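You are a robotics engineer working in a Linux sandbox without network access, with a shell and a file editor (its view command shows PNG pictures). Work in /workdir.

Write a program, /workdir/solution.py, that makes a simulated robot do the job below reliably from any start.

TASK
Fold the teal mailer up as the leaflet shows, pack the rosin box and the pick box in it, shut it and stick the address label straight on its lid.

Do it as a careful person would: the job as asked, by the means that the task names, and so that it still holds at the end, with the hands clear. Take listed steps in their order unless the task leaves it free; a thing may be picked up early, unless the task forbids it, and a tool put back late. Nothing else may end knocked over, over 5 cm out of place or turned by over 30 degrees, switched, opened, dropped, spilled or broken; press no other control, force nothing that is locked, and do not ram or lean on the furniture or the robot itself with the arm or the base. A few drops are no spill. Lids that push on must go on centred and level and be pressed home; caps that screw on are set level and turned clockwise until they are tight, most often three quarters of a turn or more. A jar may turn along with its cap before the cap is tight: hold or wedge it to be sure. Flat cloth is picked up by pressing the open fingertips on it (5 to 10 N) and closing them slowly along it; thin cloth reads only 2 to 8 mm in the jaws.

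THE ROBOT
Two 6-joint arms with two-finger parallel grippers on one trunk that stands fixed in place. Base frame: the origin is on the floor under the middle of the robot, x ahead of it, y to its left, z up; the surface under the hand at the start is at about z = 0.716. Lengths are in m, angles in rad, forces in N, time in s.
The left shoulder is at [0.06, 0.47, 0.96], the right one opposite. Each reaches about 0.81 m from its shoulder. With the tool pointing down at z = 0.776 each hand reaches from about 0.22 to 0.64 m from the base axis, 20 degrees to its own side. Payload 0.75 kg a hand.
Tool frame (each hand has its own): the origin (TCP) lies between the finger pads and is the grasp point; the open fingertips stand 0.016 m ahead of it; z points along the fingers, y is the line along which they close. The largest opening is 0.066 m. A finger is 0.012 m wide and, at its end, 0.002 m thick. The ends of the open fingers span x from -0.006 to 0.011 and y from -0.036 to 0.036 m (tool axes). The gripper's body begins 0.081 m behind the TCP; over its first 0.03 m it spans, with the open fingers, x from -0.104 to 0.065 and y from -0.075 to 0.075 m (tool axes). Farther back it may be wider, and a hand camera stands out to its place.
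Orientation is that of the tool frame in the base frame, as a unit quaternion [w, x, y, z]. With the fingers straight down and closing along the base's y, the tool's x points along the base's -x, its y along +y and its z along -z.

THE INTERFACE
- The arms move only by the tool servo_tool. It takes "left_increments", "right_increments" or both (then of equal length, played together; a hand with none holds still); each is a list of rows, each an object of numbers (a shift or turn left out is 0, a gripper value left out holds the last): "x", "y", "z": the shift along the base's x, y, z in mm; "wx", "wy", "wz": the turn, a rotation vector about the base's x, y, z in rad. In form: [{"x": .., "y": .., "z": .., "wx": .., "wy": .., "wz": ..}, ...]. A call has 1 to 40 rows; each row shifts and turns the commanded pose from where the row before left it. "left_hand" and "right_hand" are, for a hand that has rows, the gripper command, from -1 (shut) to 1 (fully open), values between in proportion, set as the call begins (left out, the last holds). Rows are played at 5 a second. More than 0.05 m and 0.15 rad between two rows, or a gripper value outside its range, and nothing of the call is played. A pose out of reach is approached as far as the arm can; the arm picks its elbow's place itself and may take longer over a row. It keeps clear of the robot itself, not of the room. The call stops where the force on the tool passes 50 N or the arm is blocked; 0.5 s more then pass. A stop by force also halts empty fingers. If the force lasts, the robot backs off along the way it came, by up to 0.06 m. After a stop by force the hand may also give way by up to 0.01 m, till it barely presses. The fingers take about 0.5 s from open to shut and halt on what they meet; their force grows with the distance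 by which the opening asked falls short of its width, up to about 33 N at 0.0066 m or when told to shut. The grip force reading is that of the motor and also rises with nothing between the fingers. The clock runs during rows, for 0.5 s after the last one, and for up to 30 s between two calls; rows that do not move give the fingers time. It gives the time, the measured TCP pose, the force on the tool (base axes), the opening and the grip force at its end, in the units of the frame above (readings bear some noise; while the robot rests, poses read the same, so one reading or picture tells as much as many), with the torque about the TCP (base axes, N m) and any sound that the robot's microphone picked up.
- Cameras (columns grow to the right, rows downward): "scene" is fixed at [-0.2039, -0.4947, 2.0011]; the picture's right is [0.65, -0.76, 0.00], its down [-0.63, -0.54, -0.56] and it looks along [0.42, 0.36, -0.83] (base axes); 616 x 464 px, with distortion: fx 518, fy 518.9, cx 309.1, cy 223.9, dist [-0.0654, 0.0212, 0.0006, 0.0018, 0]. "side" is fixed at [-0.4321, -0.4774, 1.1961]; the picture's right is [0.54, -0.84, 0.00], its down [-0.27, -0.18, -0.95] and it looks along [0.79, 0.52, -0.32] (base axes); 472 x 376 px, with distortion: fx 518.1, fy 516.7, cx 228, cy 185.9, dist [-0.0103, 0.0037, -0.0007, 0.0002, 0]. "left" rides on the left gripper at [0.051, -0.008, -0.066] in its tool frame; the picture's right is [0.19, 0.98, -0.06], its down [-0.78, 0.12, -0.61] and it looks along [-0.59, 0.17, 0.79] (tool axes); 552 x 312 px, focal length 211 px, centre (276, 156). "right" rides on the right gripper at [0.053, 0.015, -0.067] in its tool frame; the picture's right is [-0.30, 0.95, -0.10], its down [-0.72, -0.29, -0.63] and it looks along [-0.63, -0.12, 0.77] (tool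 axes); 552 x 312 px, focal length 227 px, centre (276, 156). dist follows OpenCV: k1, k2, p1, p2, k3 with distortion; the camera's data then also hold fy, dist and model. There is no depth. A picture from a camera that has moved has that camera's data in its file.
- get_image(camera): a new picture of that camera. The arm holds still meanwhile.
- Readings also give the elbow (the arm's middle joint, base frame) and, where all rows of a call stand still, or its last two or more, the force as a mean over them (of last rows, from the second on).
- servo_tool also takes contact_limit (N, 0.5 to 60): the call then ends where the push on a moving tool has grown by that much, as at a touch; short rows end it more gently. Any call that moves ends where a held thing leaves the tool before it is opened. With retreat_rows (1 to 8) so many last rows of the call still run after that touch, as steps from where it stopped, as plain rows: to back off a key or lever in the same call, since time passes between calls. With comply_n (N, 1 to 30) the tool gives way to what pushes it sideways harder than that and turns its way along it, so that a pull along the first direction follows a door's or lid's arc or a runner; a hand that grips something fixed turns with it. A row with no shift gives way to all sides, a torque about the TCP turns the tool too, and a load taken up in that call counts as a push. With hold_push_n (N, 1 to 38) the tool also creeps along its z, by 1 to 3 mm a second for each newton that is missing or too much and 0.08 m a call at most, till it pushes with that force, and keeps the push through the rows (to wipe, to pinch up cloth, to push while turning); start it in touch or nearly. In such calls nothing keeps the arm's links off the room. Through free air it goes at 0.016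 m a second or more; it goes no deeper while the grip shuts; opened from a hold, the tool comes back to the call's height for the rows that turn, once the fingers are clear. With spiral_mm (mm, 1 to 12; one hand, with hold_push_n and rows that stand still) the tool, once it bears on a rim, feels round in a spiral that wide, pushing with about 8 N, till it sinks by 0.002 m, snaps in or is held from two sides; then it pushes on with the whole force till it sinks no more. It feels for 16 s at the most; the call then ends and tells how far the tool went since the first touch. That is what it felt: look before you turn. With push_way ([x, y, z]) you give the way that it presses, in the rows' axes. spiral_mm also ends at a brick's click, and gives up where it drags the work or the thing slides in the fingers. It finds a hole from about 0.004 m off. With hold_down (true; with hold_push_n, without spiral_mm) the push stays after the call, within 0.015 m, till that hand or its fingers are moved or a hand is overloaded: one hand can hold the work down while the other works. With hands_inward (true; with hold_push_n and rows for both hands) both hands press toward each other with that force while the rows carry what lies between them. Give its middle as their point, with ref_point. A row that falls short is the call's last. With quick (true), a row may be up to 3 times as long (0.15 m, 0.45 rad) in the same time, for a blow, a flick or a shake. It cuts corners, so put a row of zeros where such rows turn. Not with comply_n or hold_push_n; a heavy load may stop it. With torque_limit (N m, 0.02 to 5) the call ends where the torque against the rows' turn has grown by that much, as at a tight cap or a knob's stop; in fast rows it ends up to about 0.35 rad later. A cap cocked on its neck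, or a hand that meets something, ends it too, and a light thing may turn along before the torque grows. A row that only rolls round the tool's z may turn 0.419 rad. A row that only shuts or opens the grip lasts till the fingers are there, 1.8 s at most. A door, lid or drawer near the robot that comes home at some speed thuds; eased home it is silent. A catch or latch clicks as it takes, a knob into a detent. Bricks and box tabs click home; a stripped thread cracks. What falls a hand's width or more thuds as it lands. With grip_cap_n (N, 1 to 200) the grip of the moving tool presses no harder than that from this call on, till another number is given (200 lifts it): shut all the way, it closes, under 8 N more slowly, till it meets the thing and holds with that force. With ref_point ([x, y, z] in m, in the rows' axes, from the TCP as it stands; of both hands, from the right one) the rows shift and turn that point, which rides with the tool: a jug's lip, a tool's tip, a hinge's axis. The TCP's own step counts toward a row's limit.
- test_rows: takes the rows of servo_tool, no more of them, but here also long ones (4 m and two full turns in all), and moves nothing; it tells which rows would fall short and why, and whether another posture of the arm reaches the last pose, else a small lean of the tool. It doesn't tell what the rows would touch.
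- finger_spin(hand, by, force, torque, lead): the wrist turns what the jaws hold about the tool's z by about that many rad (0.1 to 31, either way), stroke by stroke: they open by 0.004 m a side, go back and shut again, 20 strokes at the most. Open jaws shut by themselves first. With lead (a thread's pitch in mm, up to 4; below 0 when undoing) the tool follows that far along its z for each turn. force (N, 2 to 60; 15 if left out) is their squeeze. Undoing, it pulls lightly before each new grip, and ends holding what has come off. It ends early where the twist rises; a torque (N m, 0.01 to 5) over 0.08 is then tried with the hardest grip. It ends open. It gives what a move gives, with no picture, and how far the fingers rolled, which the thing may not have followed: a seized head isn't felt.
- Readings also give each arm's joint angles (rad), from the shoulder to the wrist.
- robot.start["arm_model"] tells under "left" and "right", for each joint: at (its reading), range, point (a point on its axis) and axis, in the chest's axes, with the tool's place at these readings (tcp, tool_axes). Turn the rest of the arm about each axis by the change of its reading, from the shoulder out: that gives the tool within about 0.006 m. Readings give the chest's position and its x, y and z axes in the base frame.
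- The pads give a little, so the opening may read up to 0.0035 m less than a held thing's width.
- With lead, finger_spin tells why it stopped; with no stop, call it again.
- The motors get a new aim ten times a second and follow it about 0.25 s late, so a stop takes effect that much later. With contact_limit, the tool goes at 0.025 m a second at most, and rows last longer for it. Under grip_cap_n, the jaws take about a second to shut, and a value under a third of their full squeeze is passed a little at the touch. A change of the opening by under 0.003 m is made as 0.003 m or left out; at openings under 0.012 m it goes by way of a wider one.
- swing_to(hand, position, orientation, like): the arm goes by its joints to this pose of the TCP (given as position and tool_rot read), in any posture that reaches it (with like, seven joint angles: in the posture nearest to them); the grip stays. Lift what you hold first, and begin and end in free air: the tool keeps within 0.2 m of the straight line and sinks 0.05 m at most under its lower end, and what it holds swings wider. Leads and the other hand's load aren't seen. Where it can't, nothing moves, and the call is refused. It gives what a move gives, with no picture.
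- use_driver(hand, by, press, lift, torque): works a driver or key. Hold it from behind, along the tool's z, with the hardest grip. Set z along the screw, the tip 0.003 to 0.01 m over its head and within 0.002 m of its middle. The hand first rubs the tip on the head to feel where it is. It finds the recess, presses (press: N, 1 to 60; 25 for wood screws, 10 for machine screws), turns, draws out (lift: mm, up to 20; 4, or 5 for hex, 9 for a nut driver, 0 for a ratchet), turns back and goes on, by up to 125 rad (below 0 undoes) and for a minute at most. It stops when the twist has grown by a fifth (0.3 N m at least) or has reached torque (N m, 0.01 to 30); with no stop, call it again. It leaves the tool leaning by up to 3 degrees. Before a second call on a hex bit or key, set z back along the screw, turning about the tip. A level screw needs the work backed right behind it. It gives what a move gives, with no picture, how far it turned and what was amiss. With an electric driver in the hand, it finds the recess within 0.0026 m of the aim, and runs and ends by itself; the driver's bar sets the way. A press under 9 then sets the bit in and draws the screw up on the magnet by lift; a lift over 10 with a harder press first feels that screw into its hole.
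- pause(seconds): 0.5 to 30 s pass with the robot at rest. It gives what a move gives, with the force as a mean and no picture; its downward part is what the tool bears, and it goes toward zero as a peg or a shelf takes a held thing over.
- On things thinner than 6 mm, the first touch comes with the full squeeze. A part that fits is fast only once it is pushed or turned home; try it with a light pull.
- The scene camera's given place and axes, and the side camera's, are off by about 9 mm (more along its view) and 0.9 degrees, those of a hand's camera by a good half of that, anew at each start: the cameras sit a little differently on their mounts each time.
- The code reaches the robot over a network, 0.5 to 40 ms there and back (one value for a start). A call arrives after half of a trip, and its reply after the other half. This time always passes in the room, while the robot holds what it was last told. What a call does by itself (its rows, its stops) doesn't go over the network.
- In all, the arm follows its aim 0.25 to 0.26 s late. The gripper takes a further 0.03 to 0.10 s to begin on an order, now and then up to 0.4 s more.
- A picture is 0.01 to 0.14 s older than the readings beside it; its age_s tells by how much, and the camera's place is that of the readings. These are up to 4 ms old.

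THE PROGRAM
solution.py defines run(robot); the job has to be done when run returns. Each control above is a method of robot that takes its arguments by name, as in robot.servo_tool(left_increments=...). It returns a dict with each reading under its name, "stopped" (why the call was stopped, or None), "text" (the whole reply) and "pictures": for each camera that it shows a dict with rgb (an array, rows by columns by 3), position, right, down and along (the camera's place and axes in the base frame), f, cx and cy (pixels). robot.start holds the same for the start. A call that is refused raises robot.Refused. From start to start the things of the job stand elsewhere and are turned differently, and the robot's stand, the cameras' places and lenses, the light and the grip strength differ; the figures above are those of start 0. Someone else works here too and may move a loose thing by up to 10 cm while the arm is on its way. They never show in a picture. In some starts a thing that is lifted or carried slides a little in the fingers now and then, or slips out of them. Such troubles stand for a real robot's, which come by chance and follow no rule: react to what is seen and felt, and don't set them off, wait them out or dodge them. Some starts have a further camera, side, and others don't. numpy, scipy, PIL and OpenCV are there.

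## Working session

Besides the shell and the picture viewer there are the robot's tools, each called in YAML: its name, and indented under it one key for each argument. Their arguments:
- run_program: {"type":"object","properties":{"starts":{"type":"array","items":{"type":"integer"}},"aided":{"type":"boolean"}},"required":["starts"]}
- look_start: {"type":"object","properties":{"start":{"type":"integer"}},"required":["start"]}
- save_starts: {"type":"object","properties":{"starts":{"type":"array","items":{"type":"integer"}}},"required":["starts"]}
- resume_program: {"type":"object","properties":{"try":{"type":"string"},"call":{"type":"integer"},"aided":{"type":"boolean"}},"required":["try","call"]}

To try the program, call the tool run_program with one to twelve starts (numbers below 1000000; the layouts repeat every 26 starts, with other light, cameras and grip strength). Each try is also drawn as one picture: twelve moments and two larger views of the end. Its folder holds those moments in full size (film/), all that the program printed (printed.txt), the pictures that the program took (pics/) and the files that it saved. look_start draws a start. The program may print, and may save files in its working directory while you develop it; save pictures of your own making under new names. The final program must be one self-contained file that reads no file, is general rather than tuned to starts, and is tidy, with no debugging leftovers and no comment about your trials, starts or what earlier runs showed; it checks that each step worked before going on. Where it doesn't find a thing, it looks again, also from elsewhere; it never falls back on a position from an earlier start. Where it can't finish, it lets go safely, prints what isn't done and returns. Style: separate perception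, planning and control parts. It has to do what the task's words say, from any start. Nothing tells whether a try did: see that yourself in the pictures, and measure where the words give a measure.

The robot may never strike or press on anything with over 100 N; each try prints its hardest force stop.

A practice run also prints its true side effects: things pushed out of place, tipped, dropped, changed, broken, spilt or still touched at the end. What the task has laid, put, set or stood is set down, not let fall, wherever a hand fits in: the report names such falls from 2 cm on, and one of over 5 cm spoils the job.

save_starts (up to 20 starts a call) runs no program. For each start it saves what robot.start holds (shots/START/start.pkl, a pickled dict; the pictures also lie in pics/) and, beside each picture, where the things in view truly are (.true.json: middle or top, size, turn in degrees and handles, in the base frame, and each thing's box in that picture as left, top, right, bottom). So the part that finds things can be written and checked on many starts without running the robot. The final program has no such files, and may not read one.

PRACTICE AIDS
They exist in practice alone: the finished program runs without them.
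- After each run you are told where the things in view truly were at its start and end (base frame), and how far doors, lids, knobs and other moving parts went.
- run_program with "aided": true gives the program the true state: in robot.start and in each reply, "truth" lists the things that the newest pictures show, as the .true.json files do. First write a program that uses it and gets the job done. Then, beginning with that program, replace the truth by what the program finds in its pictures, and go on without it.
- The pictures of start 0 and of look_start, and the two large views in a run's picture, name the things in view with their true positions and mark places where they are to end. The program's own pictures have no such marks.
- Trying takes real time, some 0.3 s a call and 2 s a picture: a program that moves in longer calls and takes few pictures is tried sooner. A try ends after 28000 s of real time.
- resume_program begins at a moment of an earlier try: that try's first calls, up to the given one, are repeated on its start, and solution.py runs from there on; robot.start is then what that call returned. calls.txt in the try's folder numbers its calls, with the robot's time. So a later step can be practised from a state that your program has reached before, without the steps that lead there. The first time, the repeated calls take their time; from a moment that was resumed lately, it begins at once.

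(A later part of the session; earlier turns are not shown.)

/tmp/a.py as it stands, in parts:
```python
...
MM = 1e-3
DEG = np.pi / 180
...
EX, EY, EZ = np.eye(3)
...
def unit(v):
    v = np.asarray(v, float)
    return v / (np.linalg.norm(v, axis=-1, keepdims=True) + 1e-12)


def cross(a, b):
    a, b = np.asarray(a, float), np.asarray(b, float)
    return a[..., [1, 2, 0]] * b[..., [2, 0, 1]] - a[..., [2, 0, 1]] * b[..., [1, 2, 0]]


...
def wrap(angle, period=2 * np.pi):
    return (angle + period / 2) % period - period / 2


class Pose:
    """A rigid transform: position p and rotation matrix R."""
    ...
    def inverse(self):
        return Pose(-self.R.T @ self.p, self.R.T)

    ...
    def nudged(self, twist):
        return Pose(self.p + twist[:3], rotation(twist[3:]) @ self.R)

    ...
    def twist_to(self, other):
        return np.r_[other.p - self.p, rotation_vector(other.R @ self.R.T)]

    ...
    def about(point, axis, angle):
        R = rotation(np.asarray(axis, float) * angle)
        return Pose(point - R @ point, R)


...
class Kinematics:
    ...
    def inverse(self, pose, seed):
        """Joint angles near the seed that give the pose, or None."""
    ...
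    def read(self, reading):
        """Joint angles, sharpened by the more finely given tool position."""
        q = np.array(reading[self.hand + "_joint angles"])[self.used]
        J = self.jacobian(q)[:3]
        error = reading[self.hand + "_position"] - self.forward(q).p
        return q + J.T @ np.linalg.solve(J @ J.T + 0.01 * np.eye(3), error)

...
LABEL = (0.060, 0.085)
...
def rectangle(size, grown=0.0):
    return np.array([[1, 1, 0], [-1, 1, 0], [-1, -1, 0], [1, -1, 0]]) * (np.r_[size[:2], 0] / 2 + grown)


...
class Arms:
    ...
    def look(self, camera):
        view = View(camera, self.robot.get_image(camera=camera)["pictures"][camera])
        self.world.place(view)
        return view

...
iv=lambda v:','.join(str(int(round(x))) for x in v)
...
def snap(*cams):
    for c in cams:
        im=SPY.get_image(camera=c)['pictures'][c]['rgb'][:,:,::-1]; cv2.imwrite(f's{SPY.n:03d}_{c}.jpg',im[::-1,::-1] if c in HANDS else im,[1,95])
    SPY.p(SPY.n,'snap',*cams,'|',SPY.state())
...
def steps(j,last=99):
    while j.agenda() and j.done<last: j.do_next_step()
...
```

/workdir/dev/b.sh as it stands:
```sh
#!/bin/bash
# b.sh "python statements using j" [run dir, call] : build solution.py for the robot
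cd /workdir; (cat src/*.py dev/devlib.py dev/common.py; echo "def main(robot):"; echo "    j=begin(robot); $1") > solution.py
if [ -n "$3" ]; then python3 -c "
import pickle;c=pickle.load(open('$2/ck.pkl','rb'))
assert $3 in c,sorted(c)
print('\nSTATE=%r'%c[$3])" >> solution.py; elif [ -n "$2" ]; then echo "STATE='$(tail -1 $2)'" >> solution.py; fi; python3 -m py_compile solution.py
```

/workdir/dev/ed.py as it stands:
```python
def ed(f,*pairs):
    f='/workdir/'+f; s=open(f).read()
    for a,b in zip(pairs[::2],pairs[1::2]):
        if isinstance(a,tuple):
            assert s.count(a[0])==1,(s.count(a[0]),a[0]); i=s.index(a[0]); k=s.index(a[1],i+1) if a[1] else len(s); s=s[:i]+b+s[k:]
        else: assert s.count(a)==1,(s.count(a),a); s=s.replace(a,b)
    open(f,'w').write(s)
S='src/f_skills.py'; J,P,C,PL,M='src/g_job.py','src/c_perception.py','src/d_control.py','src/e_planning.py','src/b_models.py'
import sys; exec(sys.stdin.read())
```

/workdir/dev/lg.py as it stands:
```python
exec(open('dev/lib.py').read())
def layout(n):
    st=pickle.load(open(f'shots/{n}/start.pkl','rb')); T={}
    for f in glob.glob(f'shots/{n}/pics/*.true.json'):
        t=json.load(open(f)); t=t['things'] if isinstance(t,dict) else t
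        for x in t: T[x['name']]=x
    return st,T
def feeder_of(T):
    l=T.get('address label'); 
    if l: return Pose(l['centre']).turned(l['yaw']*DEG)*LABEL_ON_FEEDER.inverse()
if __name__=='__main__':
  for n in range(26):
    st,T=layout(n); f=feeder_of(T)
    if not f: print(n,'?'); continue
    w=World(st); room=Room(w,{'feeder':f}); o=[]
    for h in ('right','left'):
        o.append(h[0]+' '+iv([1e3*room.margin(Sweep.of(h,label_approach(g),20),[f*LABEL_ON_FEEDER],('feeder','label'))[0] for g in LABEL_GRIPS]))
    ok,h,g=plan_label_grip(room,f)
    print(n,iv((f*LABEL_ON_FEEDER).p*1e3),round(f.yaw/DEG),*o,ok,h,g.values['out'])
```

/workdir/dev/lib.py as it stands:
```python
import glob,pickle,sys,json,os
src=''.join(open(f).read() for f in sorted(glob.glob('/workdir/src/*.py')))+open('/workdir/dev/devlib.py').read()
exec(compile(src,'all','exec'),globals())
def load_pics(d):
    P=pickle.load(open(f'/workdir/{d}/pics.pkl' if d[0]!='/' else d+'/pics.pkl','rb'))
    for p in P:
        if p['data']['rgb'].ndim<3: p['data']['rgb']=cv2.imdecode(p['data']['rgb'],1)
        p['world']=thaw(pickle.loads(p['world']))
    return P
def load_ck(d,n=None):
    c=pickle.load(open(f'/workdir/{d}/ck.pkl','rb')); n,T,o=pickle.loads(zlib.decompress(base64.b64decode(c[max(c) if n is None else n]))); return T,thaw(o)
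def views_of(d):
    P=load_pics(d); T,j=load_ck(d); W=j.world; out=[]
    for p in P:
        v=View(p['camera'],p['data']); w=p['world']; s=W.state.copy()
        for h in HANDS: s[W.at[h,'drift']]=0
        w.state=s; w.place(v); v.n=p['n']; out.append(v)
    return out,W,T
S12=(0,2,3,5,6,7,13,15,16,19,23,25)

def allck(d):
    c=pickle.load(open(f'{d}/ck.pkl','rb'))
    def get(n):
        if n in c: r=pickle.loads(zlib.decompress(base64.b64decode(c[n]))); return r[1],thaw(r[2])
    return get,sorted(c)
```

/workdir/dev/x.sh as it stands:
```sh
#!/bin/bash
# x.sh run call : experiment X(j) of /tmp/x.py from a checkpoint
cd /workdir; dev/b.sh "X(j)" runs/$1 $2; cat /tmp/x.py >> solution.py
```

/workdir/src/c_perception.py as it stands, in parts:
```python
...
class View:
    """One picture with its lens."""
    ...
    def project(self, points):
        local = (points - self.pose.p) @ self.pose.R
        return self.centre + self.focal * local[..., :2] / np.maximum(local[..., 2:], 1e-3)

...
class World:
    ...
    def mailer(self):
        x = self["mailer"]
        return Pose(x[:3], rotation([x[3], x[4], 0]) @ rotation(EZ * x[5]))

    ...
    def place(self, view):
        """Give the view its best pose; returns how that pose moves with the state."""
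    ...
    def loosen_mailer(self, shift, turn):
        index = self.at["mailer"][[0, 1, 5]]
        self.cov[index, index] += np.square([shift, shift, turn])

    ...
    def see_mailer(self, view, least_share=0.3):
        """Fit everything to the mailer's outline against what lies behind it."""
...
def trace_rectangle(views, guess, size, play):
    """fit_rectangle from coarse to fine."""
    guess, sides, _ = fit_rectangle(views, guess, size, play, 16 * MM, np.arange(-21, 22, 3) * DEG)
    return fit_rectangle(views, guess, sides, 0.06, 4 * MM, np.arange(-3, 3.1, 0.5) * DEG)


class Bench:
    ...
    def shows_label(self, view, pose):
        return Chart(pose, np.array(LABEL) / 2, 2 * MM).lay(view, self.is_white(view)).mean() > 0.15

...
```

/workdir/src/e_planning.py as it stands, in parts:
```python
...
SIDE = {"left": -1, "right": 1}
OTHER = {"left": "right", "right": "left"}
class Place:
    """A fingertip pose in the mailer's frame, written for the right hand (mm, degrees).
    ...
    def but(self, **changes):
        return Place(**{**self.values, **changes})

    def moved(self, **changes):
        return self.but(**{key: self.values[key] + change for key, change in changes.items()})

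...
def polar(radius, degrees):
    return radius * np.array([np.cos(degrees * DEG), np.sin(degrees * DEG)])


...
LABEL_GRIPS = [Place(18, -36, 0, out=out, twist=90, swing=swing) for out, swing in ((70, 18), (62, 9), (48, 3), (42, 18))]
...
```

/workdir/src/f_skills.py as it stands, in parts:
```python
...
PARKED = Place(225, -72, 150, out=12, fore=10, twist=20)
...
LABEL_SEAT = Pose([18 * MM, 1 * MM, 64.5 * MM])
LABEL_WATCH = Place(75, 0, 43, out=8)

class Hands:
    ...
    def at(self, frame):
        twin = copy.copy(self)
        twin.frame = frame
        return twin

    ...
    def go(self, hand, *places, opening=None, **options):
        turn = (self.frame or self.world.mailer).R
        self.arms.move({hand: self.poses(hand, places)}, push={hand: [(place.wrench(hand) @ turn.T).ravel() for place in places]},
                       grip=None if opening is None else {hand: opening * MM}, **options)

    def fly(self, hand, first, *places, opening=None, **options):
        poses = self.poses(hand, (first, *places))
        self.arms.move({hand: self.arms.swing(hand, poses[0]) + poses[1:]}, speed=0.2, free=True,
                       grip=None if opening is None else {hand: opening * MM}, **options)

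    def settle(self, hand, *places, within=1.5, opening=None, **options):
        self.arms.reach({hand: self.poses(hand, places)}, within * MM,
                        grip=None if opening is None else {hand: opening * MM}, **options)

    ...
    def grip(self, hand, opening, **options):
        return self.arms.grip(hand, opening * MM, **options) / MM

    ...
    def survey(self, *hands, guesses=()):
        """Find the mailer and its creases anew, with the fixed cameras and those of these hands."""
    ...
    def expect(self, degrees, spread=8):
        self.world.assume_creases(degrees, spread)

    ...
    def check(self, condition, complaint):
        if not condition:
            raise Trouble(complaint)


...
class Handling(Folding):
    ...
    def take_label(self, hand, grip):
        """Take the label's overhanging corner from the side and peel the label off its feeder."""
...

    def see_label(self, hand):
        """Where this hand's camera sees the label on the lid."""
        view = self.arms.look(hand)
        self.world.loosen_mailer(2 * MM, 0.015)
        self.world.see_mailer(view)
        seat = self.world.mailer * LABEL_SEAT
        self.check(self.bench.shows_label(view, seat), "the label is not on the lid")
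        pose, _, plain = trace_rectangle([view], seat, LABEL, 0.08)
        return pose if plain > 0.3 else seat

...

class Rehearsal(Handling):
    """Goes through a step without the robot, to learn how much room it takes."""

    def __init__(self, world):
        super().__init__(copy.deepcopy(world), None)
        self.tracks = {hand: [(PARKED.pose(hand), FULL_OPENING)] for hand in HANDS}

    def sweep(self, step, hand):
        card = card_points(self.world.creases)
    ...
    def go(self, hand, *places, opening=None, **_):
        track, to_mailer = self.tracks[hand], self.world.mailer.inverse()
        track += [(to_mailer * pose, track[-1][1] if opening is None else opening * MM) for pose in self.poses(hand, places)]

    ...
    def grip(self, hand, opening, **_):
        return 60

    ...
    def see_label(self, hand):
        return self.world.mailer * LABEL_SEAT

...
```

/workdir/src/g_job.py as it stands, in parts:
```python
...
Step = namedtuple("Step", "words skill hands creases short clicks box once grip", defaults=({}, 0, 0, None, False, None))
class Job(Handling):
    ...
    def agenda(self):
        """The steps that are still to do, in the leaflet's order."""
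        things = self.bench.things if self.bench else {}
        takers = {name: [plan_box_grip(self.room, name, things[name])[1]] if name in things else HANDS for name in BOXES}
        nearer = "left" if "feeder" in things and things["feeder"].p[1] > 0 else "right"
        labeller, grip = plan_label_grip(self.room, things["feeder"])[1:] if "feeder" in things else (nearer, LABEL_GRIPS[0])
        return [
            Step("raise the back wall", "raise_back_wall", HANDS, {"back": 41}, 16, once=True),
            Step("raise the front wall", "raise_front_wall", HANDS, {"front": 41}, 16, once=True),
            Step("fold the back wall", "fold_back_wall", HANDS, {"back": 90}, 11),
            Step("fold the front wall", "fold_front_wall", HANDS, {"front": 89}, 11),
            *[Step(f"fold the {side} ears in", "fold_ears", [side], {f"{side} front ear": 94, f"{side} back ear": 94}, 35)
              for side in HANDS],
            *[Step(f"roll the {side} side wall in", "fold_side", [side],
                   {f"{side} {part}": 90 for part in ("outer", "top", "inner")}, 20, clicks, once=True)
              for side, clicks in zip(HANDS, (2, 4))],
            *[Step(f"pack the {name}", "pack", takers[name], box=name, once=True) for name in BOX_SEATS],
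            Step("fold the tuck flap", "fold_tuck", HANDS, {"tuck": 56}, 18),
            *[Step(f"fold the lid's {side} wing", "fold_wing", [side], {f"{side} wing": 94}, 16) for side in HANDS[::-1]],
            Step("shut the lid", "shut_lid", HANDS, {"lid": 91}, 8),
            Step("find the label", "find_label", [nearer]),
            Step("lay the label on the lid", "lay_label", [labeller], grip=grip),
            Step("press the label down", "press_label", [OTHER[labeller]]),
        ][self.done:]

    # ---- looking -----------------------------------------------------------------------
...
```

```bash
cd /workdir && sed -n 1,97p src/a_geometry.py | sed -n 15,97p; cat dev/pics.py; grep -n "def loosen_mailer" -A8 src/c_perception.py;  grep -n "def see_mailer" -A42 src/c_perception.py
```

```text
from scipy.spatial import cKDTree

MM = 1e-3
DEG = np.pi / 180
HANDS = ("left", "right")
EX, EY, EZ = np.eye(3)


# ======================================================================================
# Geometry
# ======================================================================================

def unit(v):
    v = np.asarray(v, float)
    return v / (np.linalg.norm(v, axis=-1, keepdims=True) + 1e-12)


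def cross(a, b):
    a, b = np.asarray(a, float), np.asarray(b, float)
    return a[..., [1, 2, 0]] * b[..., [2, 0, 1]] - a[..., [2, 0, 1]] * b[..., [1, 2, 0]]


def angle_between(a, b):
    return np.arccos(np.clip(np.sum(unit(a) * unit(b), axis=-1), -1, 1))


def rotation(vector):
    return cv2.Rodrigues(np.asarray(vector, float))[0]


def rotation_vector(matrix):
    skew = 0.5 * np.array([matrix[2, 1] - matrix[1, 2], matrix[0, 2] - matrix[2, 0],
                           matrix[1, 0] - matrix[0, 1]])
    if np.trace(matrix) > 3 - 1e-6:
        return skew
    return cv2.Rodrigues(np.ascontiguousarray(matrix))[0].ravel()


def wrap(angle, period=2 * np.pi):
    return (angle + period / 2) % period - period / 2


class Pose:
    """A rigid transform: position p and rotation matrix R."""

    def __init__(self, p=(0, 0, 0), R=None):
        self.p = np.array(p, float)
        self.R = np.eye(3) if R is None else R

    def __mul__(self, other):
        return Pose(self.p + self.R @ other.p, self.R @ other.R)

    def __call__(self, points):
        return np.asarray(points) @ self.R.T + self.p

    def inverse(self):
        return Pose(-self.R.T @ self.p, self.R.T)

    def shifted(self, shift):
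        return Pose(self.p + shift, self.R)

    def nudged(self, twist):
        return Pose(self.p + twist[:3], rotation(twist[3:]) @ self.R)

    def turned(self, yaw):
        return Pose(self.p, rotation(EZ * yaw) @ self.R)

    def toward(self, other, share):
        return self.nudged(self.twist_to(other) * share)

    def twist_to(self, other):
        return np.r_[other.p - self.p, rotation_vector(other.R @ self.R.T)]

    @property
    def yaw(self):
        return np.arctan2(self.R[1, 0], self.R[0, 0])

    @staticmethod
    def about(point, axis, angle):
        R = rotation(np.asarray(axis, float) * angle)
        return Pose(point - R @ point, R)


# pics.py dir cols scale over n1 n2 ... : the program's pictures with these call numbers
exec(open('/workdir/dev/lib.py').read())
d=sys.argv[1]; d=d if os.path.isdir(d) else 'runs/'+d; cols=int(sys.argv[2]); sc=float(sys.argv[3]); ns=[]
for a in sys.argv[5:]:
    a=a.split('-'); ns+=range(int(a[0]),int(a[-1])+1)
P=load_pics(d); get,cks=allck(d); out=[]
for p in P:
    if p['n'] not in ns: continue
    if sys.argv[4]=='1': im=cv2.resize(overlay(get(min(c for c in cks if c>=p['n']))[1].world,View(p['camera'],p['data'])),None,fx=.5*sc,fy=.5*sc,interpolation=cv2.INTER_AREA)
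    else:
        im=p['data']['rgb'][:,:,::-1]; im=cv2.resize(im[::-1,::-1] if p['camera'] in HANDS else im,None,fx=sc,fy=sc,interpolation=cv2.INTER_AREA if sc<1 else cv2.INTER_CUBIC)
    H,W=int(312*sc),int(552*sc); t=np.zeros((H,W,3),'u1'); y=max(0,(im.shape[0]-H)//2); x=max(0,(im.shape[1]-W)//2); c=im[y:y+H,x:x+W]; t[:c.shape[0],:c.shape[1]]=c
    cv2.putText(t,f"{p['n']} {p['camera']}",(3,14),0,.5,(0,0,255),1); out.append(t)
while len(out)%cols: out.append(out[0]*0)
cv2.imwrite('v/a.png',np.vstack([np.hstack(out[i:i+cols]) for i in range(0,len(out),cols)]))
268:    def loosen_mailer(self, shift, turn):
269-        index = self.at["mailer"][[0, 1, 5]]
270-        self.cov[index, index] += np.square([shift, shift, turn])
271-
272-    def assume_creases(self, degrees, spread_degrees):
273-        for name, angle in degrees.items():
274-            self.assume(self.at[name], angle * DEG, spread_degrees * DEG)
275-
276-    def _fit(self, measure, rounds=(1, 0.7, 0.5, 0.3, 0.15, 0.07, 0, 0)):
349:    def see_mailer(self, view, least_share=0.3):
350-        """Fit everything to the mailer's outline against what lies behind it."""
351-        owners, flat_points, flat_tangents, flat_outwards = EDGES
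352-        signal, tealness = view.teal_excess, view.tealness
353-        inside, outside = tealness > 0.1, (tealness < 0) & (view.brightness > 70)
354-
355-        def measure(reach_of):
356-            camera_motion = self.place(view)
357-            poses = panel_poses(self.mailer, self.creases)
358-            turns = np.array([poses[name].R for name in PANELS])[owners]
359-            points = np.einsum("nij,nj->ni", turns, flat_points) + np.array([poses[name].p for name in PANELS])[owners]
360-            tangents, outwards = (np.einsum("nij,nj->ni", turns, v) for v in (flat_tangents, flat_outwards))
361-            sight = unit(view.pose.p - points)
362-            facing = np.sum(sight * turns[:, :, 2], axis=1)
363-            points = points + turns[:, :, 2] * (np.sign(facing) * CARD / 2)[:, None]
364-            pixels, normals, by_point = view.across(points, tangents, outwards)
365-            keep = view.shows(points) & (np.abs(facing) > 0.15)
366-            for beyond in (5, 1.8 * MM * np.linalg.norm(by_point, axis=1, keepdims=True)):
367-                keep &= np.isinf(card_hits(poses, view.pose.p, view.pose.p + view.rays(pixels + beyond * normals)))
368-            keep &= view.sample(view.brightness, pixels) > 50
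369-            if not keep.any():
370-                return [], [], 1
371-            points, by_point = points[keep], by_point[keep]
372-            slopes = -np.c_[by_point, cross(points - view.pose.p, by_point)] @ camera_motion
373-            slopes[:, self.at["mailer"]] = np.c_[by_point, cross(points - self.mailer.p, by_point)]
374-            for index, name in enumerate(PANELS):
375-                mine = owners[keep] == index
376-                while name != "floor" and mine.any():
377-                    panel = PANELS[name]
378-                    swing = cross(poses[name].R @ panel.axis, points[mine] - poses[name](panel.pivot))
379-                    slopes[mine, self.at[name][0]] = np.sum(swing * by_point[mine], axis=1)
380-                    name = panel.parent
381-            offsets, found = find_steps(view, pixels[keep], normals[keep], reach_of(slopes), signal, inside, outside)
382-            return offsets[found], slopes[found], len(points)
383-
384-        result = self._update(measure, least_share)
385-        self.place(view)
386-        return result
387-
388-    def find_mailer(self, views, guesses):
389-        """Fit the mailer as it is believed to be or, if that does clearly better, with one of the guesses at its creases.
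390-
391-        Returns whether it looks like the pictures then.
```

```bash
cd /workdir && cat > /tmp/x.py <<'E'
def X(j):
    def line_up_label(self, hand, grip):
        helper, hover = OTHER[hand], grip.but(z=36, out=84)
        self.at(self.world.mailer * LABEL_SEAT).fly(hand, grip.moved(x=75, y=7, z=75))
        self.fly(helper, PARKED)
        self.expect({"back": 90, "lid": 91, "tuck": 89, "left wing": 92, "right wing": 92}, 0.5)
        self.survey(helper)
        frame = self.world.mailer * LABEL_SEAT
        self.at(frame).fly(helper, LABEL_WATCH, opening=66)
        self.at(frame).fly(hand, hover.moved(z=25))
        self.at(frame).settle(hand, hover)
        for p in (Place(0,0,80),Place(30,0,70),LABEL_WATCH):
            self.at(frame).fly(helper,p); v=self.arms.look(helper); self.world.see_mailer(v); SPY.p(SPY.T['address label'])
        snap('scene')
        for z,out in((26,82),(18,77),(10,70),(3.5,64)):
            self.at(frame).go(hand, grip.but(z=z,out=out), speed=0.03); self.arms.look(helper)
        return frame
    Job.line_up_label=line_up_label
    steps(j)
E
dev/x.sh 101_start97 523
```

```text
(no output)
```

resume_program:
  try: "101_start97"
  call: 523
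  aided: true

```text
start 97: the program ran to its end; ended at 1292 s after 110 calls; force stops 0; side effects: none; picture: runs/104_start97/film.png
truly, at the start (base frame, m): teal mailer middle [0.309, 0.104, 0.723], turned -87.0 degrees; rosin box middle [0.378, 0.304, 0.732], turned -77.0 degrees; teal mailer inside top [0.313, 0.104, 0.724], turned -87.0 degrees; pick box middle [0.477, 0.3, 0.732], turned -99.0 degrees; address label middle [0.271, -0.239, 0.796], turned -125.0 degrees; teal mailer left inner wall middle [0.297, 0.298, 0.723], turned to 0.0 degrees (shut 90.0, open 0.0); teal mailer left wall top middle [0.299, 0.264, 0.723], turned to 0.0 degrees (shut 90.0, open 0.0); teal mailer left back ear middle [0.386, 0.223, 0.723], turned to 0.0 degrees (shut 90.0, open 0.0); teal mailer left lid wing middle [0.472, 0.219, 0.723], turned to 0.0 degrees (shut 90.0, open 0.0); teal mailer left outer wall middle [0.301, 0.229, 0.723], turned to -0.0 degrees (shut 90.0, open 0.0); teal mailer right outer wall middle [0.316, -0.021, 0.723], turned to -0.0 degrees (shut 90.0, open 0.0); teal mailer right wall top middle [0.318, -0.055, 0.723], turned to 0.0 degrees (shut 90.0, open 0.0); teal mailer right front ear middle [0.232, -0.014, 0.723], turned to -0.0 degrees (shut 90.0, open 0.0); teal mailer right inner wall middle [0.32, -0.09, 0.723], turned to 0.0 degrees (shut 90.0, open 0.0); teal mailer right back ear middle [0.4, -0.004, 0.723], turned to 0.0 degrees (shut 90.0, open 0.0); teal mailer front wall middle [0.224, 0.099, 0.723], turned to 0.0 degrees (shut 90.0, open 0.0)
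truly, at the end (base frame, m): teal mailer middle [0.419, -0.004, 0.723], turned -80.0 degrees; address label middle [0.424, -0.023, 0.785], turned -82.0 degrees; label feeder middle [0.304, -0.262, 0.759], turned -125.0 degrees; teal mailer right wall top middle [0.434, -0.093, 0.786], turned to 93.2 degrees (shut 90.0, open 0.0); teal mailer left wall top middle [0.404, 0.085, 0.786], turned to 93.0 degrees (shut 90.0, open 0.0); teal mailer right outer wall middle [0.435, -0.096, 0.755], turned to 89.6 degrees (shut 90.0, open 0.0); teal mailer left outer wall middle [0.404, 0.088, 0.755], turned to 89.6 degrees (shut 90.0, open 0.0); teal mailer right inner wall middle [0.433, -0.089, 0.754], turned to 86.1 degrees (shut 90.0, open 0.0); teal mailer right lid wing middle [0.434, -0.083, 0.76], turned to 92.8 degrees (shut 90.0, open 0.0); teal mailer left inner wall middle [0.405, 0.081, 0.754], turned to 86.3 degrees (shut 90.0, open 0.0); teal mailer left lid wing middle [0.407, 0.075, 0.76], turned to 94.4 degrees (shut 90.0, open 0.0); teal mailer lid middle [0.42, -0.004, 0.783], turned to 91.5 degrees (shut 90.0, open 0.0); teal mailer front wall middle [0.366, -0.013, 0.754], turned to 89.4 degrees (shut 90.0, open 0.0); teal mailer back wall middle [0.472, 0.005, 0.754], turned to 91.0 degrees (shut 90.0, open 0.0)
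truly, parts that move: teal mailer left inner wall turns from 90 (shut) to 0 (open) degrees: 0 at the start, 0 to 86.3 on the way, 86.3 at the end; teal mailer left wall top turns from 90 (shut) to 0 (open) degrees: 0 at the start, 0 to 93.1 on the way, 93 at the end; teal mailer left back ear turns from 90 (shut) to 0 (open) degrees: 0 at the start, 0 to 0 on the way, 0 at the end; teal mailer left lid wing turns from 90 (shut) to 0 (open) degrees: 0 at the start, 0 to 94.5 on the way, 94.4 at the end; teal mailer left outer wall turns from 90 (shut) to 0 (open) degrees: -0 at the start, -0 to 90.4 on the way, 89.6 at the end; teal mailer right outer wall turns from 90 (shut) to 0 (open) degrees: -0 at the start, -0 to 90.4 on the way, 89.6 at the end; teal mailer right wall top turns from 90 (shut) to 0 (open) degrees: 0 at the start, 0 to 94.2 on the way, 93.2 at the end; teal mailer right front ear turns from 90 (shut) to 0 (open) degrees: -0 at the start, -0 to 89.5 on the way, 89.5 at the end
```

```bash
cd /workdir; awk '/lay_label/{f=1} /press_label/{f=0} f' runs/$(ls runs | tail -1)/log.txt | cut -c1-220
```

```text
# 574 lay_label left
575 R 490,-207,261 |
576 L 146,-193,119 e0,-3,1 |
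578 L 139,-177,115 e2,1,4 |
  note feeder 0.94 270,-237/-125 err -1,2,4/0
  note feeder 1.00 269,-234/-126 err -2,5,6/-1
580 L 129,-178,122 e2,0,3 w20.1 |
581 L 142,-186,76 |
582 L 142,-185,78 |
583 L 167,-199,75 |
584 L 168,-199,77 e1,0,2 w0.2 | A271,-239,801/-125
585 L 181,-185,165 | A289,-246,876/-127/t26
586 L -76,-29,143 | A416,58,848/-85/t33
587 R 224,-73,150 | A416,59,848/-85/t32
  see 532/651 488/610 err -3,4/0.1
591 R 92,0,109 | A417,59,848/-85/t32
592 L 0,-35,124 | A426,-21,840/-82/t14
593 L 0,-35,100 | A425,-21,815/-82/t15
594 R 17,1,145 | A425,-21,815/-82/t14
  see ri 86/166 err -3,4/0.2
{'name': 'address label', 'centre': [0.425, -0.021, 0.815], 'size': [0.06, 0.085, 0.0], 'yaw': -82.0, 'tilt': 14, 'foot_top_z': [0.804, 0.825]}
596 R 48,2,135 |
  see ri 127/209 err -3,4/0.1
{'name': 'address label', 'centre': [0.425, -0.021, 0.815], 'size': [0.06, 0.085, 0.0], 'yaw': -82.0, 'tilt': 14, 'foot_top_z': [0.804, 0.825]}
598 R 93,1,107 |
  see ri 62/201 err -3,4/0.2
{'name': 'address label', 'centre': [0.425, -0.021, 0.815], 'size': [0.06, 0.085, 0.0], 'yaw': -82.0, 'tilt': 14, 'foot_top_z': [0.804, 0.825]}
600 snap scene | front=89 back=91 lid=91 tuck=88? LFE=90? LBE=90? LO=90? LT=93 LI=86? LW=94? RFE=90? RBE=90? RO=90 RT=93 RI=86 RW=93 M421,-3,723/-80? R411,30,735/100 P422,-26,735/100 A425,-21,815/-82/t14
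601 L 0,-35,90 | A424,-21,803/-82/t16
603 L 1,-35,84 | A425,-22,798/-83/t16
605 L 0,-35,76 | A425,-22,794/-82/t11
607 L 1,-36,70 e1,-1,2 | A425,-23,791/-81/t4
609 R 34,9,76 w39.9 |
610 R 34,7,66 w41.0 |
611 L -1,-37,66 w6.0 | A423,-23,787/-81/t3
612 L -25,-46,67 | A423,-23,786/-81/t3
613 L -81,-56,115 |
614 L -226,-74,150 e-1,-2,0 w65.6 |
615 R 33,9,87 e0,1,2 w39.9 | A423,-23,785/-82/t3
616 R 224,-71,150 w66.0 |
  see 691/803 643/750 err -3,4/-0.0
```

```bash
cd /workdir && python3 dev/pics.py 104_start97 3 1 0 595 597 599 604 606 608
```

```text
(no output)
```

View /workdir/v/a.png

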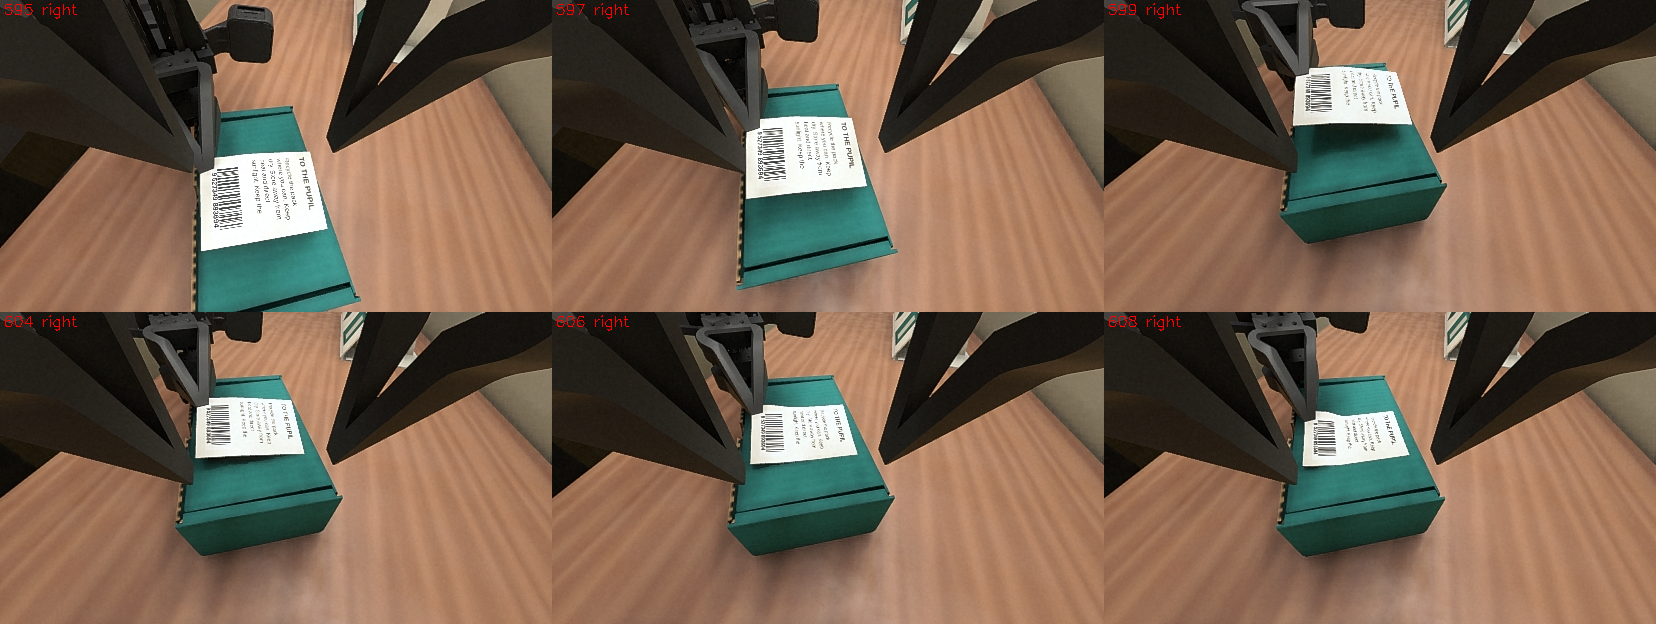

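```bash
cd /workdir && cat > /tmp/t.py <<'E'
exec(open('/workdir/dev/lib.py').read())
d='runs/104_start97'; P=load_pics(d); get,cks=allck(d); hand='left'; ims=[]
for p in P:
    if p['n'] not in(595,597,599): continue
    w=get(min(c for c in cks if c>=p['n']))[1].world; v=View(p['camera'],p['data']); w.place(v)
    seat=w.mailer*LABEL_SEAT; hover=LABEL_GRIPS[0].but(z=36,out=84).moved(swing=-2)
    for dirn,tilt in((45,14),(30,14),(60,14),(45,11),(45,17)):
        g=hover.pose(hand).p; a=polar(1,dirn)
        droop=Pose.about(g,cross(EZ,[-SIDE[hand]*a[0],a[1],0]),tilt*DEG)*Pose(g*EZ)
        pose,sides,plain=trace_rectangle([v],seat*droop,LABEL,.08); r=seat.inverse()*pose*droop.inverse()
        print(p['n'],dirn,tilt,iv(r.p*1e3),round(r.yaw/DEG,1),iv(sides*1e3),round(plain,2),'mailer',round(w.mailer.yaw/DEG,1))
        if(dirn,tilt)==(45,14):
            im=cv2.resize(p['data']['rgb'][:,:,::-1],None,fx=3,fy=3); cv2.polylines(im,[(v.project(pose(rectangle(sides)))*3+1).astype('i4')],True,(0,0,255),1); ims.append(im[::-1,::-1][150:800,500:1100])
cv2.imwrite('v/a.png',np.hstack(ims))
E
python3 /tmp/t.py
```

```text
595 45 14 0,1,0 -0.5 60,86 0.91 mailer -79.8
595 30 14 1,0,0 -0.5 60,84 0.94 mailer -79.8
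595 60 14 -1,2,0 0.0 62,88 0.89 mailer -79.8
595 45 11 0,0,0 -0.5 60,84 0.92 mailer -79.8
595 45 17 0,2,0 0.0 62,88 0.9 mailer -79.8
597 45 14 0,1,0 0.0 62,86 0.91 mailer -79.9
597 30 14 0,0,0 -0.5 60,84 0.93 mailer -79.9
597 60 14 -2,3,0 1.5 63,88 0.91 mailer -79.9
597 45 11 0,0,0 -1.0 60,84 0.92 mailer -79.9
597 45 17 -1,2,0 1.5 62,89 0.9 mailer -79.9
599 45 14 -1,1,0 1.0 64,88 0.79 mailer -79.8
599 30 14 1,0,0 -0.5 59,86 0.85 mailer -79.8
599 60 14 -4,3,0 1.5 67,90 0.68 mailer -79.8
599 45 11 1,0,0 -0.0 63,85 0.8 mailer -79.8
599 45 17 -3,3,0 2.5 63,90 0.75 mailer -79.8
```

View /workdir/v/a.png

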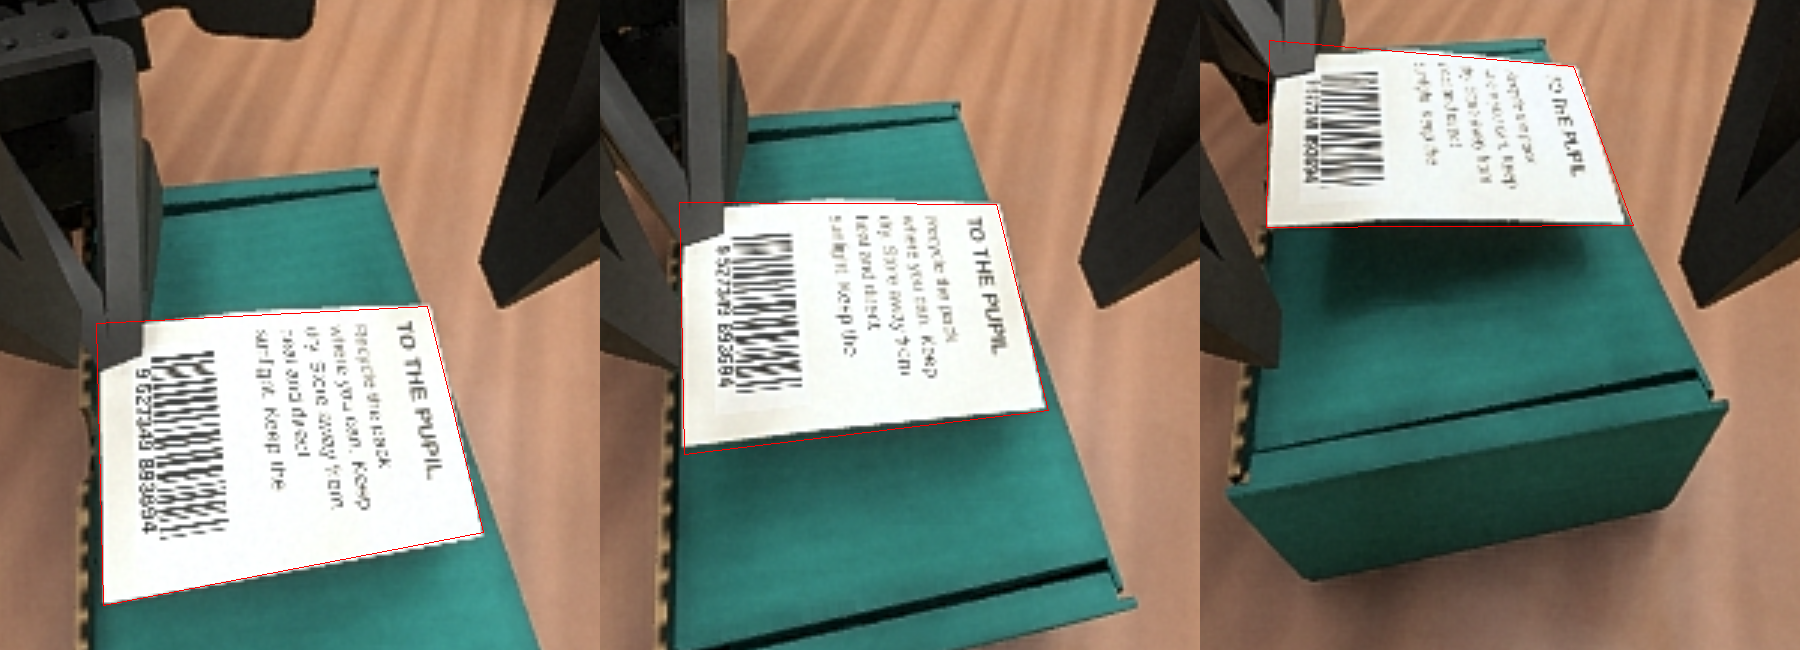

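```bash
cd /workdir && python3 dev/ed.py <<'E'
ed(S,'LABEL_WATCH = Place(75, 0, 43, out=8)','LABEL_WATCH = Place(18, 0, 75)',
('    def see_label(self, hand):\n        """Where','class Rehearsal'),'''    def see_label(self, hand, droop=Pose()):
        """Where this hand's camera sees the label on the lid or, if it hangs over the lid with this droop, where it would land."""
        view = self.arms.look(hand)
        self.world.loosen_mailer(2 * MM, 0.015)
        self.world.see_mailer(view)
        seat = self.world.mailer * LABEL_SEAT
        self.check(self.bench.shows_label(view, seat * droop), "the label is not at the lid")
        pose, _, plain = trace_rectangle([view], seat * droop, LABEL, 0.08)
        return pose * droop.inverse() if plain > 0.3 else seat

    def line_up_label(self, hand, hover):
        """Straighten the held label in the air, since its glue catches at the first touch. Gives the frame of the grip."""
        helper, corner = OTHER[hand], hover.pose(hand).p
        droop = Pose.about(corner, cross(EZ, unit([-SIDE[hand], 0.7, 0])), 14 * DEG) * Pose(corner * EZ)
        self.at(self.world.mailer * LABEL_SEAT).fly(hand, hover.moved(x=75, y=7, z=42, out=-20))
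        self.fly(helper, PARKED)
        self.expect({"back": 90, "lid": 91, "tuck": 89, "left wing": 92, "right wing": 92}, 0.5)
        self.survey(helper)
        frame = self.world.mailer * LABEL_SEAT
        self.at(frame).fly(helper, LABEL_WATCH, opening=66)
        self.at(frame).fly(hand, hover.moved(z=25))
        for _ in range(4):
            self.at(frame).settle(hand, hover.moved(z=10), hover)
            seen = self.see_label(helper, droop)
            error = seen.twist_to(self.world.mailer * LABEL_SEAT) * [1, 1, 0, 0, 0, 1]
            frame = seen.nudged(error) * seen.inverse() * frame
            if np.linalg.norm(error[:2]) < 2.5 * MM and abs(error[5]) < 1.2 * DEG:
                break
        return frame

    def lay_label(self, hand, grip):
        """The label would stick to a finger that lets go of it in the air, so the other hand tacks it down first."""
        self.take_label(hand, grip)
        hover, *landing = (grip.but(z=z, out=out) for z, out in ((36, 84), (26, 82), (18, 77), (10, 70), (3.5, 64)))
        try:
            frame = self.line_up_label(hand, hover)
        except Trouble:
            frame = self.line_up_label(hand, hover)
        helper, seat = OTHER[hand], self.world.mailer * LABEL_SEAT
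        tack, loose = Place(15, 7, 0, out=25), landing[-1].but(aside=-3)
        self.at(frame).go(hand, *landing, speed=0.03)
        self.at(seat).go(helper, tack.moved(z=12), opening=40, free=True)
        self.at(seat).go(helper, tack, tack.but(press=10), speed=0.03)
        self.at(frame).go(hand, loose, opening=6)
        self.at(frame).go(hand, loose.moved(x=25, y=-10), speed=0.02)
        self.at(frame).go(hand, loose.moved(x=80, y=-20, z=50))
        self.fly(hand, PARKED, opening=66)
        self.at(seat).go(helper, tack, tack.moved(z=20))
        self.fly(helper, PARKED, opening=66)

    def press_label(self, hand):
        """Dab all over the label with both fingertips, working away from where it already sticks."""
        self.at(self.world.mailer * LABEL_SEAT).fly(hand, LABEL_WATCH, opening=66)
        label = self.at(self.see_label(hand))
        dabs = [Place(x, y, 0, out=10) for line, x in enumerate(np.linspace(24, -24, 5))
                for y in np.linspace(17, -17, 5) * (-1) ** line]
        label.go(hand, *[dab.but(z=z, press=0 if z else 7) for dab in dabs for z in (5, 4, 0, 0, 5, 5)], opening=42)
        label.go(hand, LABEL_WATCH, opening=66)
        self.fly(hand, PARKED)

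    def check_label(self, hand):
        self.at(self.world.mailer * LABEL_SEAT).fly(hand, LABEL_WATCH, opening=66)
        askew = wrap(self.see_label(hand).yaw - self.world.mailer.yaw)
        self.fly(hand, PARKED)
        self.check(abs(askew) < 5 * DEG, "the label sits askew")


''','''    def see_label(self, hand):
        return''','''    def see_label(self, *_):
        return''')
ed(J,'''            Step("press the label down", "press_label", [OTHER[labeller]]),
''','''            Step("press the label down", "press_label", [OTHER[labeller]]),
            Step("see that the label is straight", "check_label", [OTHER[labeller]]),
''')
E
cat dev/plans.py; python3 dev/hh.py 2>&1 | tail -30
```

```text
__name__='x'; exec(open('dev/lg.py').read())
import re as _re
def leaflet(n):
    for d in glob.glob('shots/*'):
        if int(d[6:])%26==n:
            t=layout(d[6:])[1].get('mailer leaflet')
            if t: return t['centre'],t['yaw']
KNOWN={2:([.649,.289],-116),24:([.637,.4],-95),8:([.575,.477],-82),10:([.557,.493],-95),7:([.536,.46],-88),1:([.696,.435],-100)}
B={n:thaw(b) for n,b in pickle.load(open('dev/bench.pkl','rb')).items()}
def job(n):
    st,T=layout(n); w=World(st); m=T['teal mailer']; w.assume_mailer(Pose(m['centre']).turned(m['yaw']*DEG),.001,.001)
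    j=Job.__new__(Job); Handling.__init__(j,w,None); j.done=0; j.bench=Bench.__new__(Bench); j.bench.things={'feeder':feeder_of(T)}
    if n in B: j.bench.things.update({k:v for k,v in B[n].things.items() if k in('stand','wall')})
    else:
        l=KNOWN.get(n) or leaflet(n)
        if l: j.bench.things['stand']=Pose([*l[0][:2],m['centre'][2]]).turned(l[1]*DEG)*Pose([0,.025,0])
    return j
def show(n):
    j=job(n); t0=time.time(); sw,dr=rehearse(j.world,j.agenda()); t1=time.time(); plan=plan_stations(j.room,sw,dr); o=[]; here=j.world.mailer
    for (s,h),opt,d in zip(plan,sw,dr):
        if s: o.append(f"[{iv(s.p[:2]*1e3)}/{s.yaw/DEG:.0f} d{iv(1e3*np.min([np.max([j.room.margin(x,[here,s],BOXES) for x in c],0) for c in d],0))}]"); here=s
        m=j.room.margins(opt[h],[here],BOXES); k=min(m,key=m.get); o.append(h[0].upper()+(f'{m[k][0]*1e3:.0f}{k[:2]}' if m[k][0]<.012 else ''))
    print(n,'' if 'stand' in j.bench.things else '(no stand)',*o,f'{t1-t0:.1f}+{time.time()-t1:.1f}s',flush=True)
if sys.argv[0].endswith('plans.py'):
    for n in map(int,sys.argv[1:]) if sys.argv[1:] else range(26): show(n)
pack the rosin box right
pack the rosin box left
fold the tuck flap right
fold the tuck flap left
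fold the lid's right wing right
fold the lid's left wing left
shut the lid right
   26 mm right at 0,-12,102 part -117,-6,-109 other at -87,-4,69 shut_lid 1808
   26 mm right at 0,-17,94 part -117,-25,-109 other at -87,-4,69 shut_lid 1810
   26 mm right at 0,-17,94 part -117,-25,-109 other at -87,-4,69 shut_lid 1810
   29 mm right at 0,-35,82 part -117,-25,-123 other at -87,-4,69 shut_lid 1814
   29 mm right at 0,-35,82 part -117,-25,-123 other at -87,-4,69 shut_lid 1815
   26 mm right at 0,-37,99 part -117,-25,-109 other at -87,-4,69 shut_lid 1818
shut the lid left
   26 mm left at 0,-12,102 part -117,6,-109 other at 87,-4,69 shut_lid 1808
   26 mm left at 0,-17,94 part -117,25,-109 other at 87,-4,69 shut_lid 1810
   26 mm left at 0,-17,94 part -117,25,-109 other at 87,-4,69 shut_lid 1810
   29 mm left at 0,-35,82 part -117,25,-123 other at 87,-4,69 shut_lid 1814
   29 mm left at 0,-35,82 part -117,25,-123 other at 87,-4,69 shut_lid 1815
   26 mm left at 0,-37,99 part -117,25,-109 other at 87,-4,69 shut_lid 1818
find the label right
lay the label on the lid right
   19 mm right at 36,-35,125 part 5,34,0 other at 0,1,139 line_up_label 1992
   19 mm right at 36,-35,125 part 5,34,0 other at 0,1,139 line_up_label 1994
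   27 mm right at 36,-35,101 part 5,34,0 other at 0,1,139 lay_label 2012
   18 mm left at 3,7,86 part -8,-26,-10 other at 36,-35,68 lay_label 2013
   18 mm left at 3,8,64 part -15,-34,-29 other at 36,-35,68 lay_label 2014
press the label down left
   29 mm left at 14,-5,116 part -117,-25,-150 other at 225,-72,150 press_label 2029
see that the label is straight left
```

```bash
cd /workdir && python3 dev/ed.py <<'E'
ed(S,'''        self.at(frame).fly(helper, LABEL_WATCH, opening=66)
        self.at(frame).fly(hand, hover.moved(z=25))
''','''        self.at(frame).fly(hand, hover.moved(z=15))
        self.at(frame).fly(helper, LABEL_WATCH, opening=66)
''','hover.moved(z=10), hover)','hover.moved(z=8), hover)')
E
python3 dev/hh.py 2>&1 | tail -9; (python3 dev/plans.py $(seq 0 12) > /tmp/p1 & python3 dev/plans.py $(seq 13 25) > /tmp/p2; wait); cat /tmp/p1 /tmp/p2
```

```text
lay the label on the lid right
   22 mm left at 0,1,139 part -10,-40,-15 other at 36,-35,116 line_up_label 1992
   22 mm right at 36,-35,116 part 5,34,0 other at 0,1,139 line_up_label 1994
   27 mm right at 36,-35,101 part 5,34,0 other at 0,1,139 lay_label 2012
   18 mm left at 3,7,86 part -8,-26,-10 other at 36,-35,68 lay_label 2013
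   18 mm left at 3,8,64 part -15,-34,-29 other at 36,-35,68 lay_label 2014
press the label down left
   29 mm left at 14,-5,116 part -117,-25,-150 other at 225,-72,150 press_label 2029
see that the label is straight left
0  [385,20/-90 d49,74] R11ri R L L L R L R R L L R L L R R L L 0.4+5.4s
1  L R L [385,0/-90 d46,65] L L R L R R L L R L L R R L L 0.4+5.0s
2  [355,-60/-82 d39,75] L R R [385,20/-82 d40,52] R L-1ro [385,0/-90 d52,65] R L R R L R R L L R R L L 0.4+5.3s
3  [385,20/-90 d68,74] R11ri L L9st L L R L R R L L R L L R R L L 0.4+6.1s
4 (no stand) [385,20/-90 d61,74] R11ri L L L L R L R R L L R L L R R L L 0.4+4.7s
5  [370,-40/-90 d71,74] L12le L R [385,0/-90 d55,65] L L R L R R L L R L L R R L L 0.4+6.4s
6  [325,-100/-82 d68,68] L [370,-120/-90 d50,51] R R R L [370,0/-90 d40,59] R L R R L R R [355,0/-82 d46,37] L L R R L L 0.5+5.5s
7  [355,40/-98 d66,62] R12ri L R [370,-20/-90 d54,58] R L R11ri L [340,0/-90 d43,38] R R R L R L L R R L L 0.4+6.3s
8  [370,0/-98 d61,72] L L R [385,0/-90 d49,65] L L R L R R L L R L L R R L L 0.4+5.7s
9 (no stand) [385,20/-90 d73,74] R11ri L L L L R L R R L L R L L R R L L 0.5+4.8s
10  [370,20/-90 d75,71] R8ri L R L L10st R L R L L L R L12st L R R L L 0.5+5.6s
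11 (no stand) [385,20/-90 d75,74] R11ri L L L L R L R R L L R L L R R L L 0.5+5.0s
12  [385,60/-98 d71,72] L L R [385,20/-90 d56,61] R L R L R L L L R L L R R L L 0.5+5.8s
13  [355,60/-98 d60,77] R L [325,40/-90 d55,52] L [415,80/-90 d43,55] L L R [355,40/-90 d55,44] L R R L L [385,100/-90 d40,40] R L L R R L L 0.4+6.3s
14 (no stand) [385,20/-90 d54,74] R11ri L L L L R L R R L L R L L R R L L 0.4+4.6s
15  [355,20/-82 d75,67] R12ri R L [400,60/-90 d46,57] L L R [355,40/-90 d57,48] L R R L L R L L R R L L 0.4+5.9s
16  [355,80/-98 d69,59] R L R [370,20/-90 d46,53] R L8fe R12fe [355,40/-90 d53,44] L R L L L R L L R R L L 0.4+6.1s
17 (no stand) L [385,40/-90 d52,65] L L R L R L R9ri L L R R L L R R L L 0.5+4.9s
18  [385,20/-98 d72,72] L L R [400,20/-90 d52,57] R L R L R L L R R L L R R L L 0.4+5.5s
19  [385,80/-98 d74,69] L L R L L [370,100/-82 d52,38] R L [400,20/-82 d52,36] R L L R R L5fe L R L R R 0.4+5.4s
20 (no stand) [385,20/-90 d69,74] R11ri L L L L R L R L L R R L L R R L L 0.4+4.8s
21 (no stand) [370,40/-90 d49,74] R12ri L L R L8le R L R12fe L L L R L L R R L L 0.5+4.9s
22  [370,20/-90 d70,71] R8ri L R L L11le R L R L L L R L L R R L L 0.4+5.4s
23  [400,40/-98 d69,79] R R R R L R12fe [400,20/-90 d63,54] L R L L R R L12fe L R L R R 0.4+6.3s
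24  [355,0/-106 d56,74] L [370,0/-90 d57,68] L R L L R L R R L L R L L R R L L 0.5+5.7s
25  [355,0/-74 d58,62] R R [310,80/-90 d33,44] R [370,-20/-106 d35,43] R L [370,40/-90 d43,55] R L R L L R R [355,20/-90 d41,42] L L R R L L 0.5+5.8s
```

```bash
cd /workdir && grep -c "WRONG" runs/103_*/log.txt | tr '\n' ' '; grep -h WRONG runs/103_*/log.txt runs/101_*/log.txt | tr -d '0-9-' | sort | uniq -c | sort -rn | head; grep -n -B3 -m1 "WRONG front" runs/103_start88/log.txt | cut -c1-200; grep -n -A4 -m1 "WRONG front" runs/103_start88/log.txt | cut -c1-200; sed -n 388,404p src/c_perception.py
```

```text
runs/103_start123/log.txt:2 runs/103_start127/log.txt:1 runs/103_start58/log.txt:0 runs/103_start59/log.txt:1 runs/103_start63/log.txt:3 runs/103_start64/log.txt:0 runs/103_start65/log.txt:0 runs/103_start68/log.txt:9 runs/103_start77/log.txt:17 runs/103_start88/log.txt:19      62   WRONG front  is 
     12   WRONG LFE  is 
      6   WRONG front  is  lid  is 
      5   WRONG front  is  RW  is 
      2   WRONG front  is  LW  is 
206-226 pause []
207-227 R 99,-60,106 w44.1 | front=87 LFE=-8 RFE=-8 M383,6,725/-88
208-  see 401/568 420/589 420/589 err 0,-1/0.9 front+9
209:  WRONG front 95 is 87
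209:  WRONG front 95 is 87
210-231 R 225,-71,149 w65.9 | M383,5,725/-88
211-232 L -152,-2,105 e-1,-2,0 |
212-233 L -225,-72,150 w65.9 |
213-  see 802/1005 776/1062 780/1062 777/1061 err 0,-1/0.5
    def find_mailer(self, views, guesses):
        """Fit the mailer as it is believed to be or, if that does clearly better, with one of the guesses at its creases.

        Returns whether it looks like the pictures then.
        """
        before, trials = (self.state, self.cov), []
        for guess in ({}, *guesses):
            self.state, self.cov = copy.deepcopy(before)
            self.assume_creases(guess, 12)
            self.place_all(views)
            self.search_mailer(views)
            good, sought = np.sum([self.see_mailer(view) for view in views], axis=0)
            teal = self.cover(self.place_all(views)).sum() / len(views)
            trials.append(((0.95 if guess else 1) * good - sought / 3 + 4000 * teal, self.state, self.cov))
        _, self.state, self.cov = max(trials, key=lambda trial: trial[0])
        votes = self.cover(self.place_all(views))
        return votes[votes > 0].sum() > 0.7 * np.abs(votes).sum()
```

```bash
cd /workdir && grep -B2 "WRONG front" runs/103_start88/log.txt | grep -E "^[0-9]" | awk '{printf "%s ",$1}'; python3 dev/pics.py 103_start88 3 1.2 1 228-230 557-559
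```

```text
227 388 403 417 432 446 454 467 475 488 498 506 519 527 547 556 572 590 603 
```

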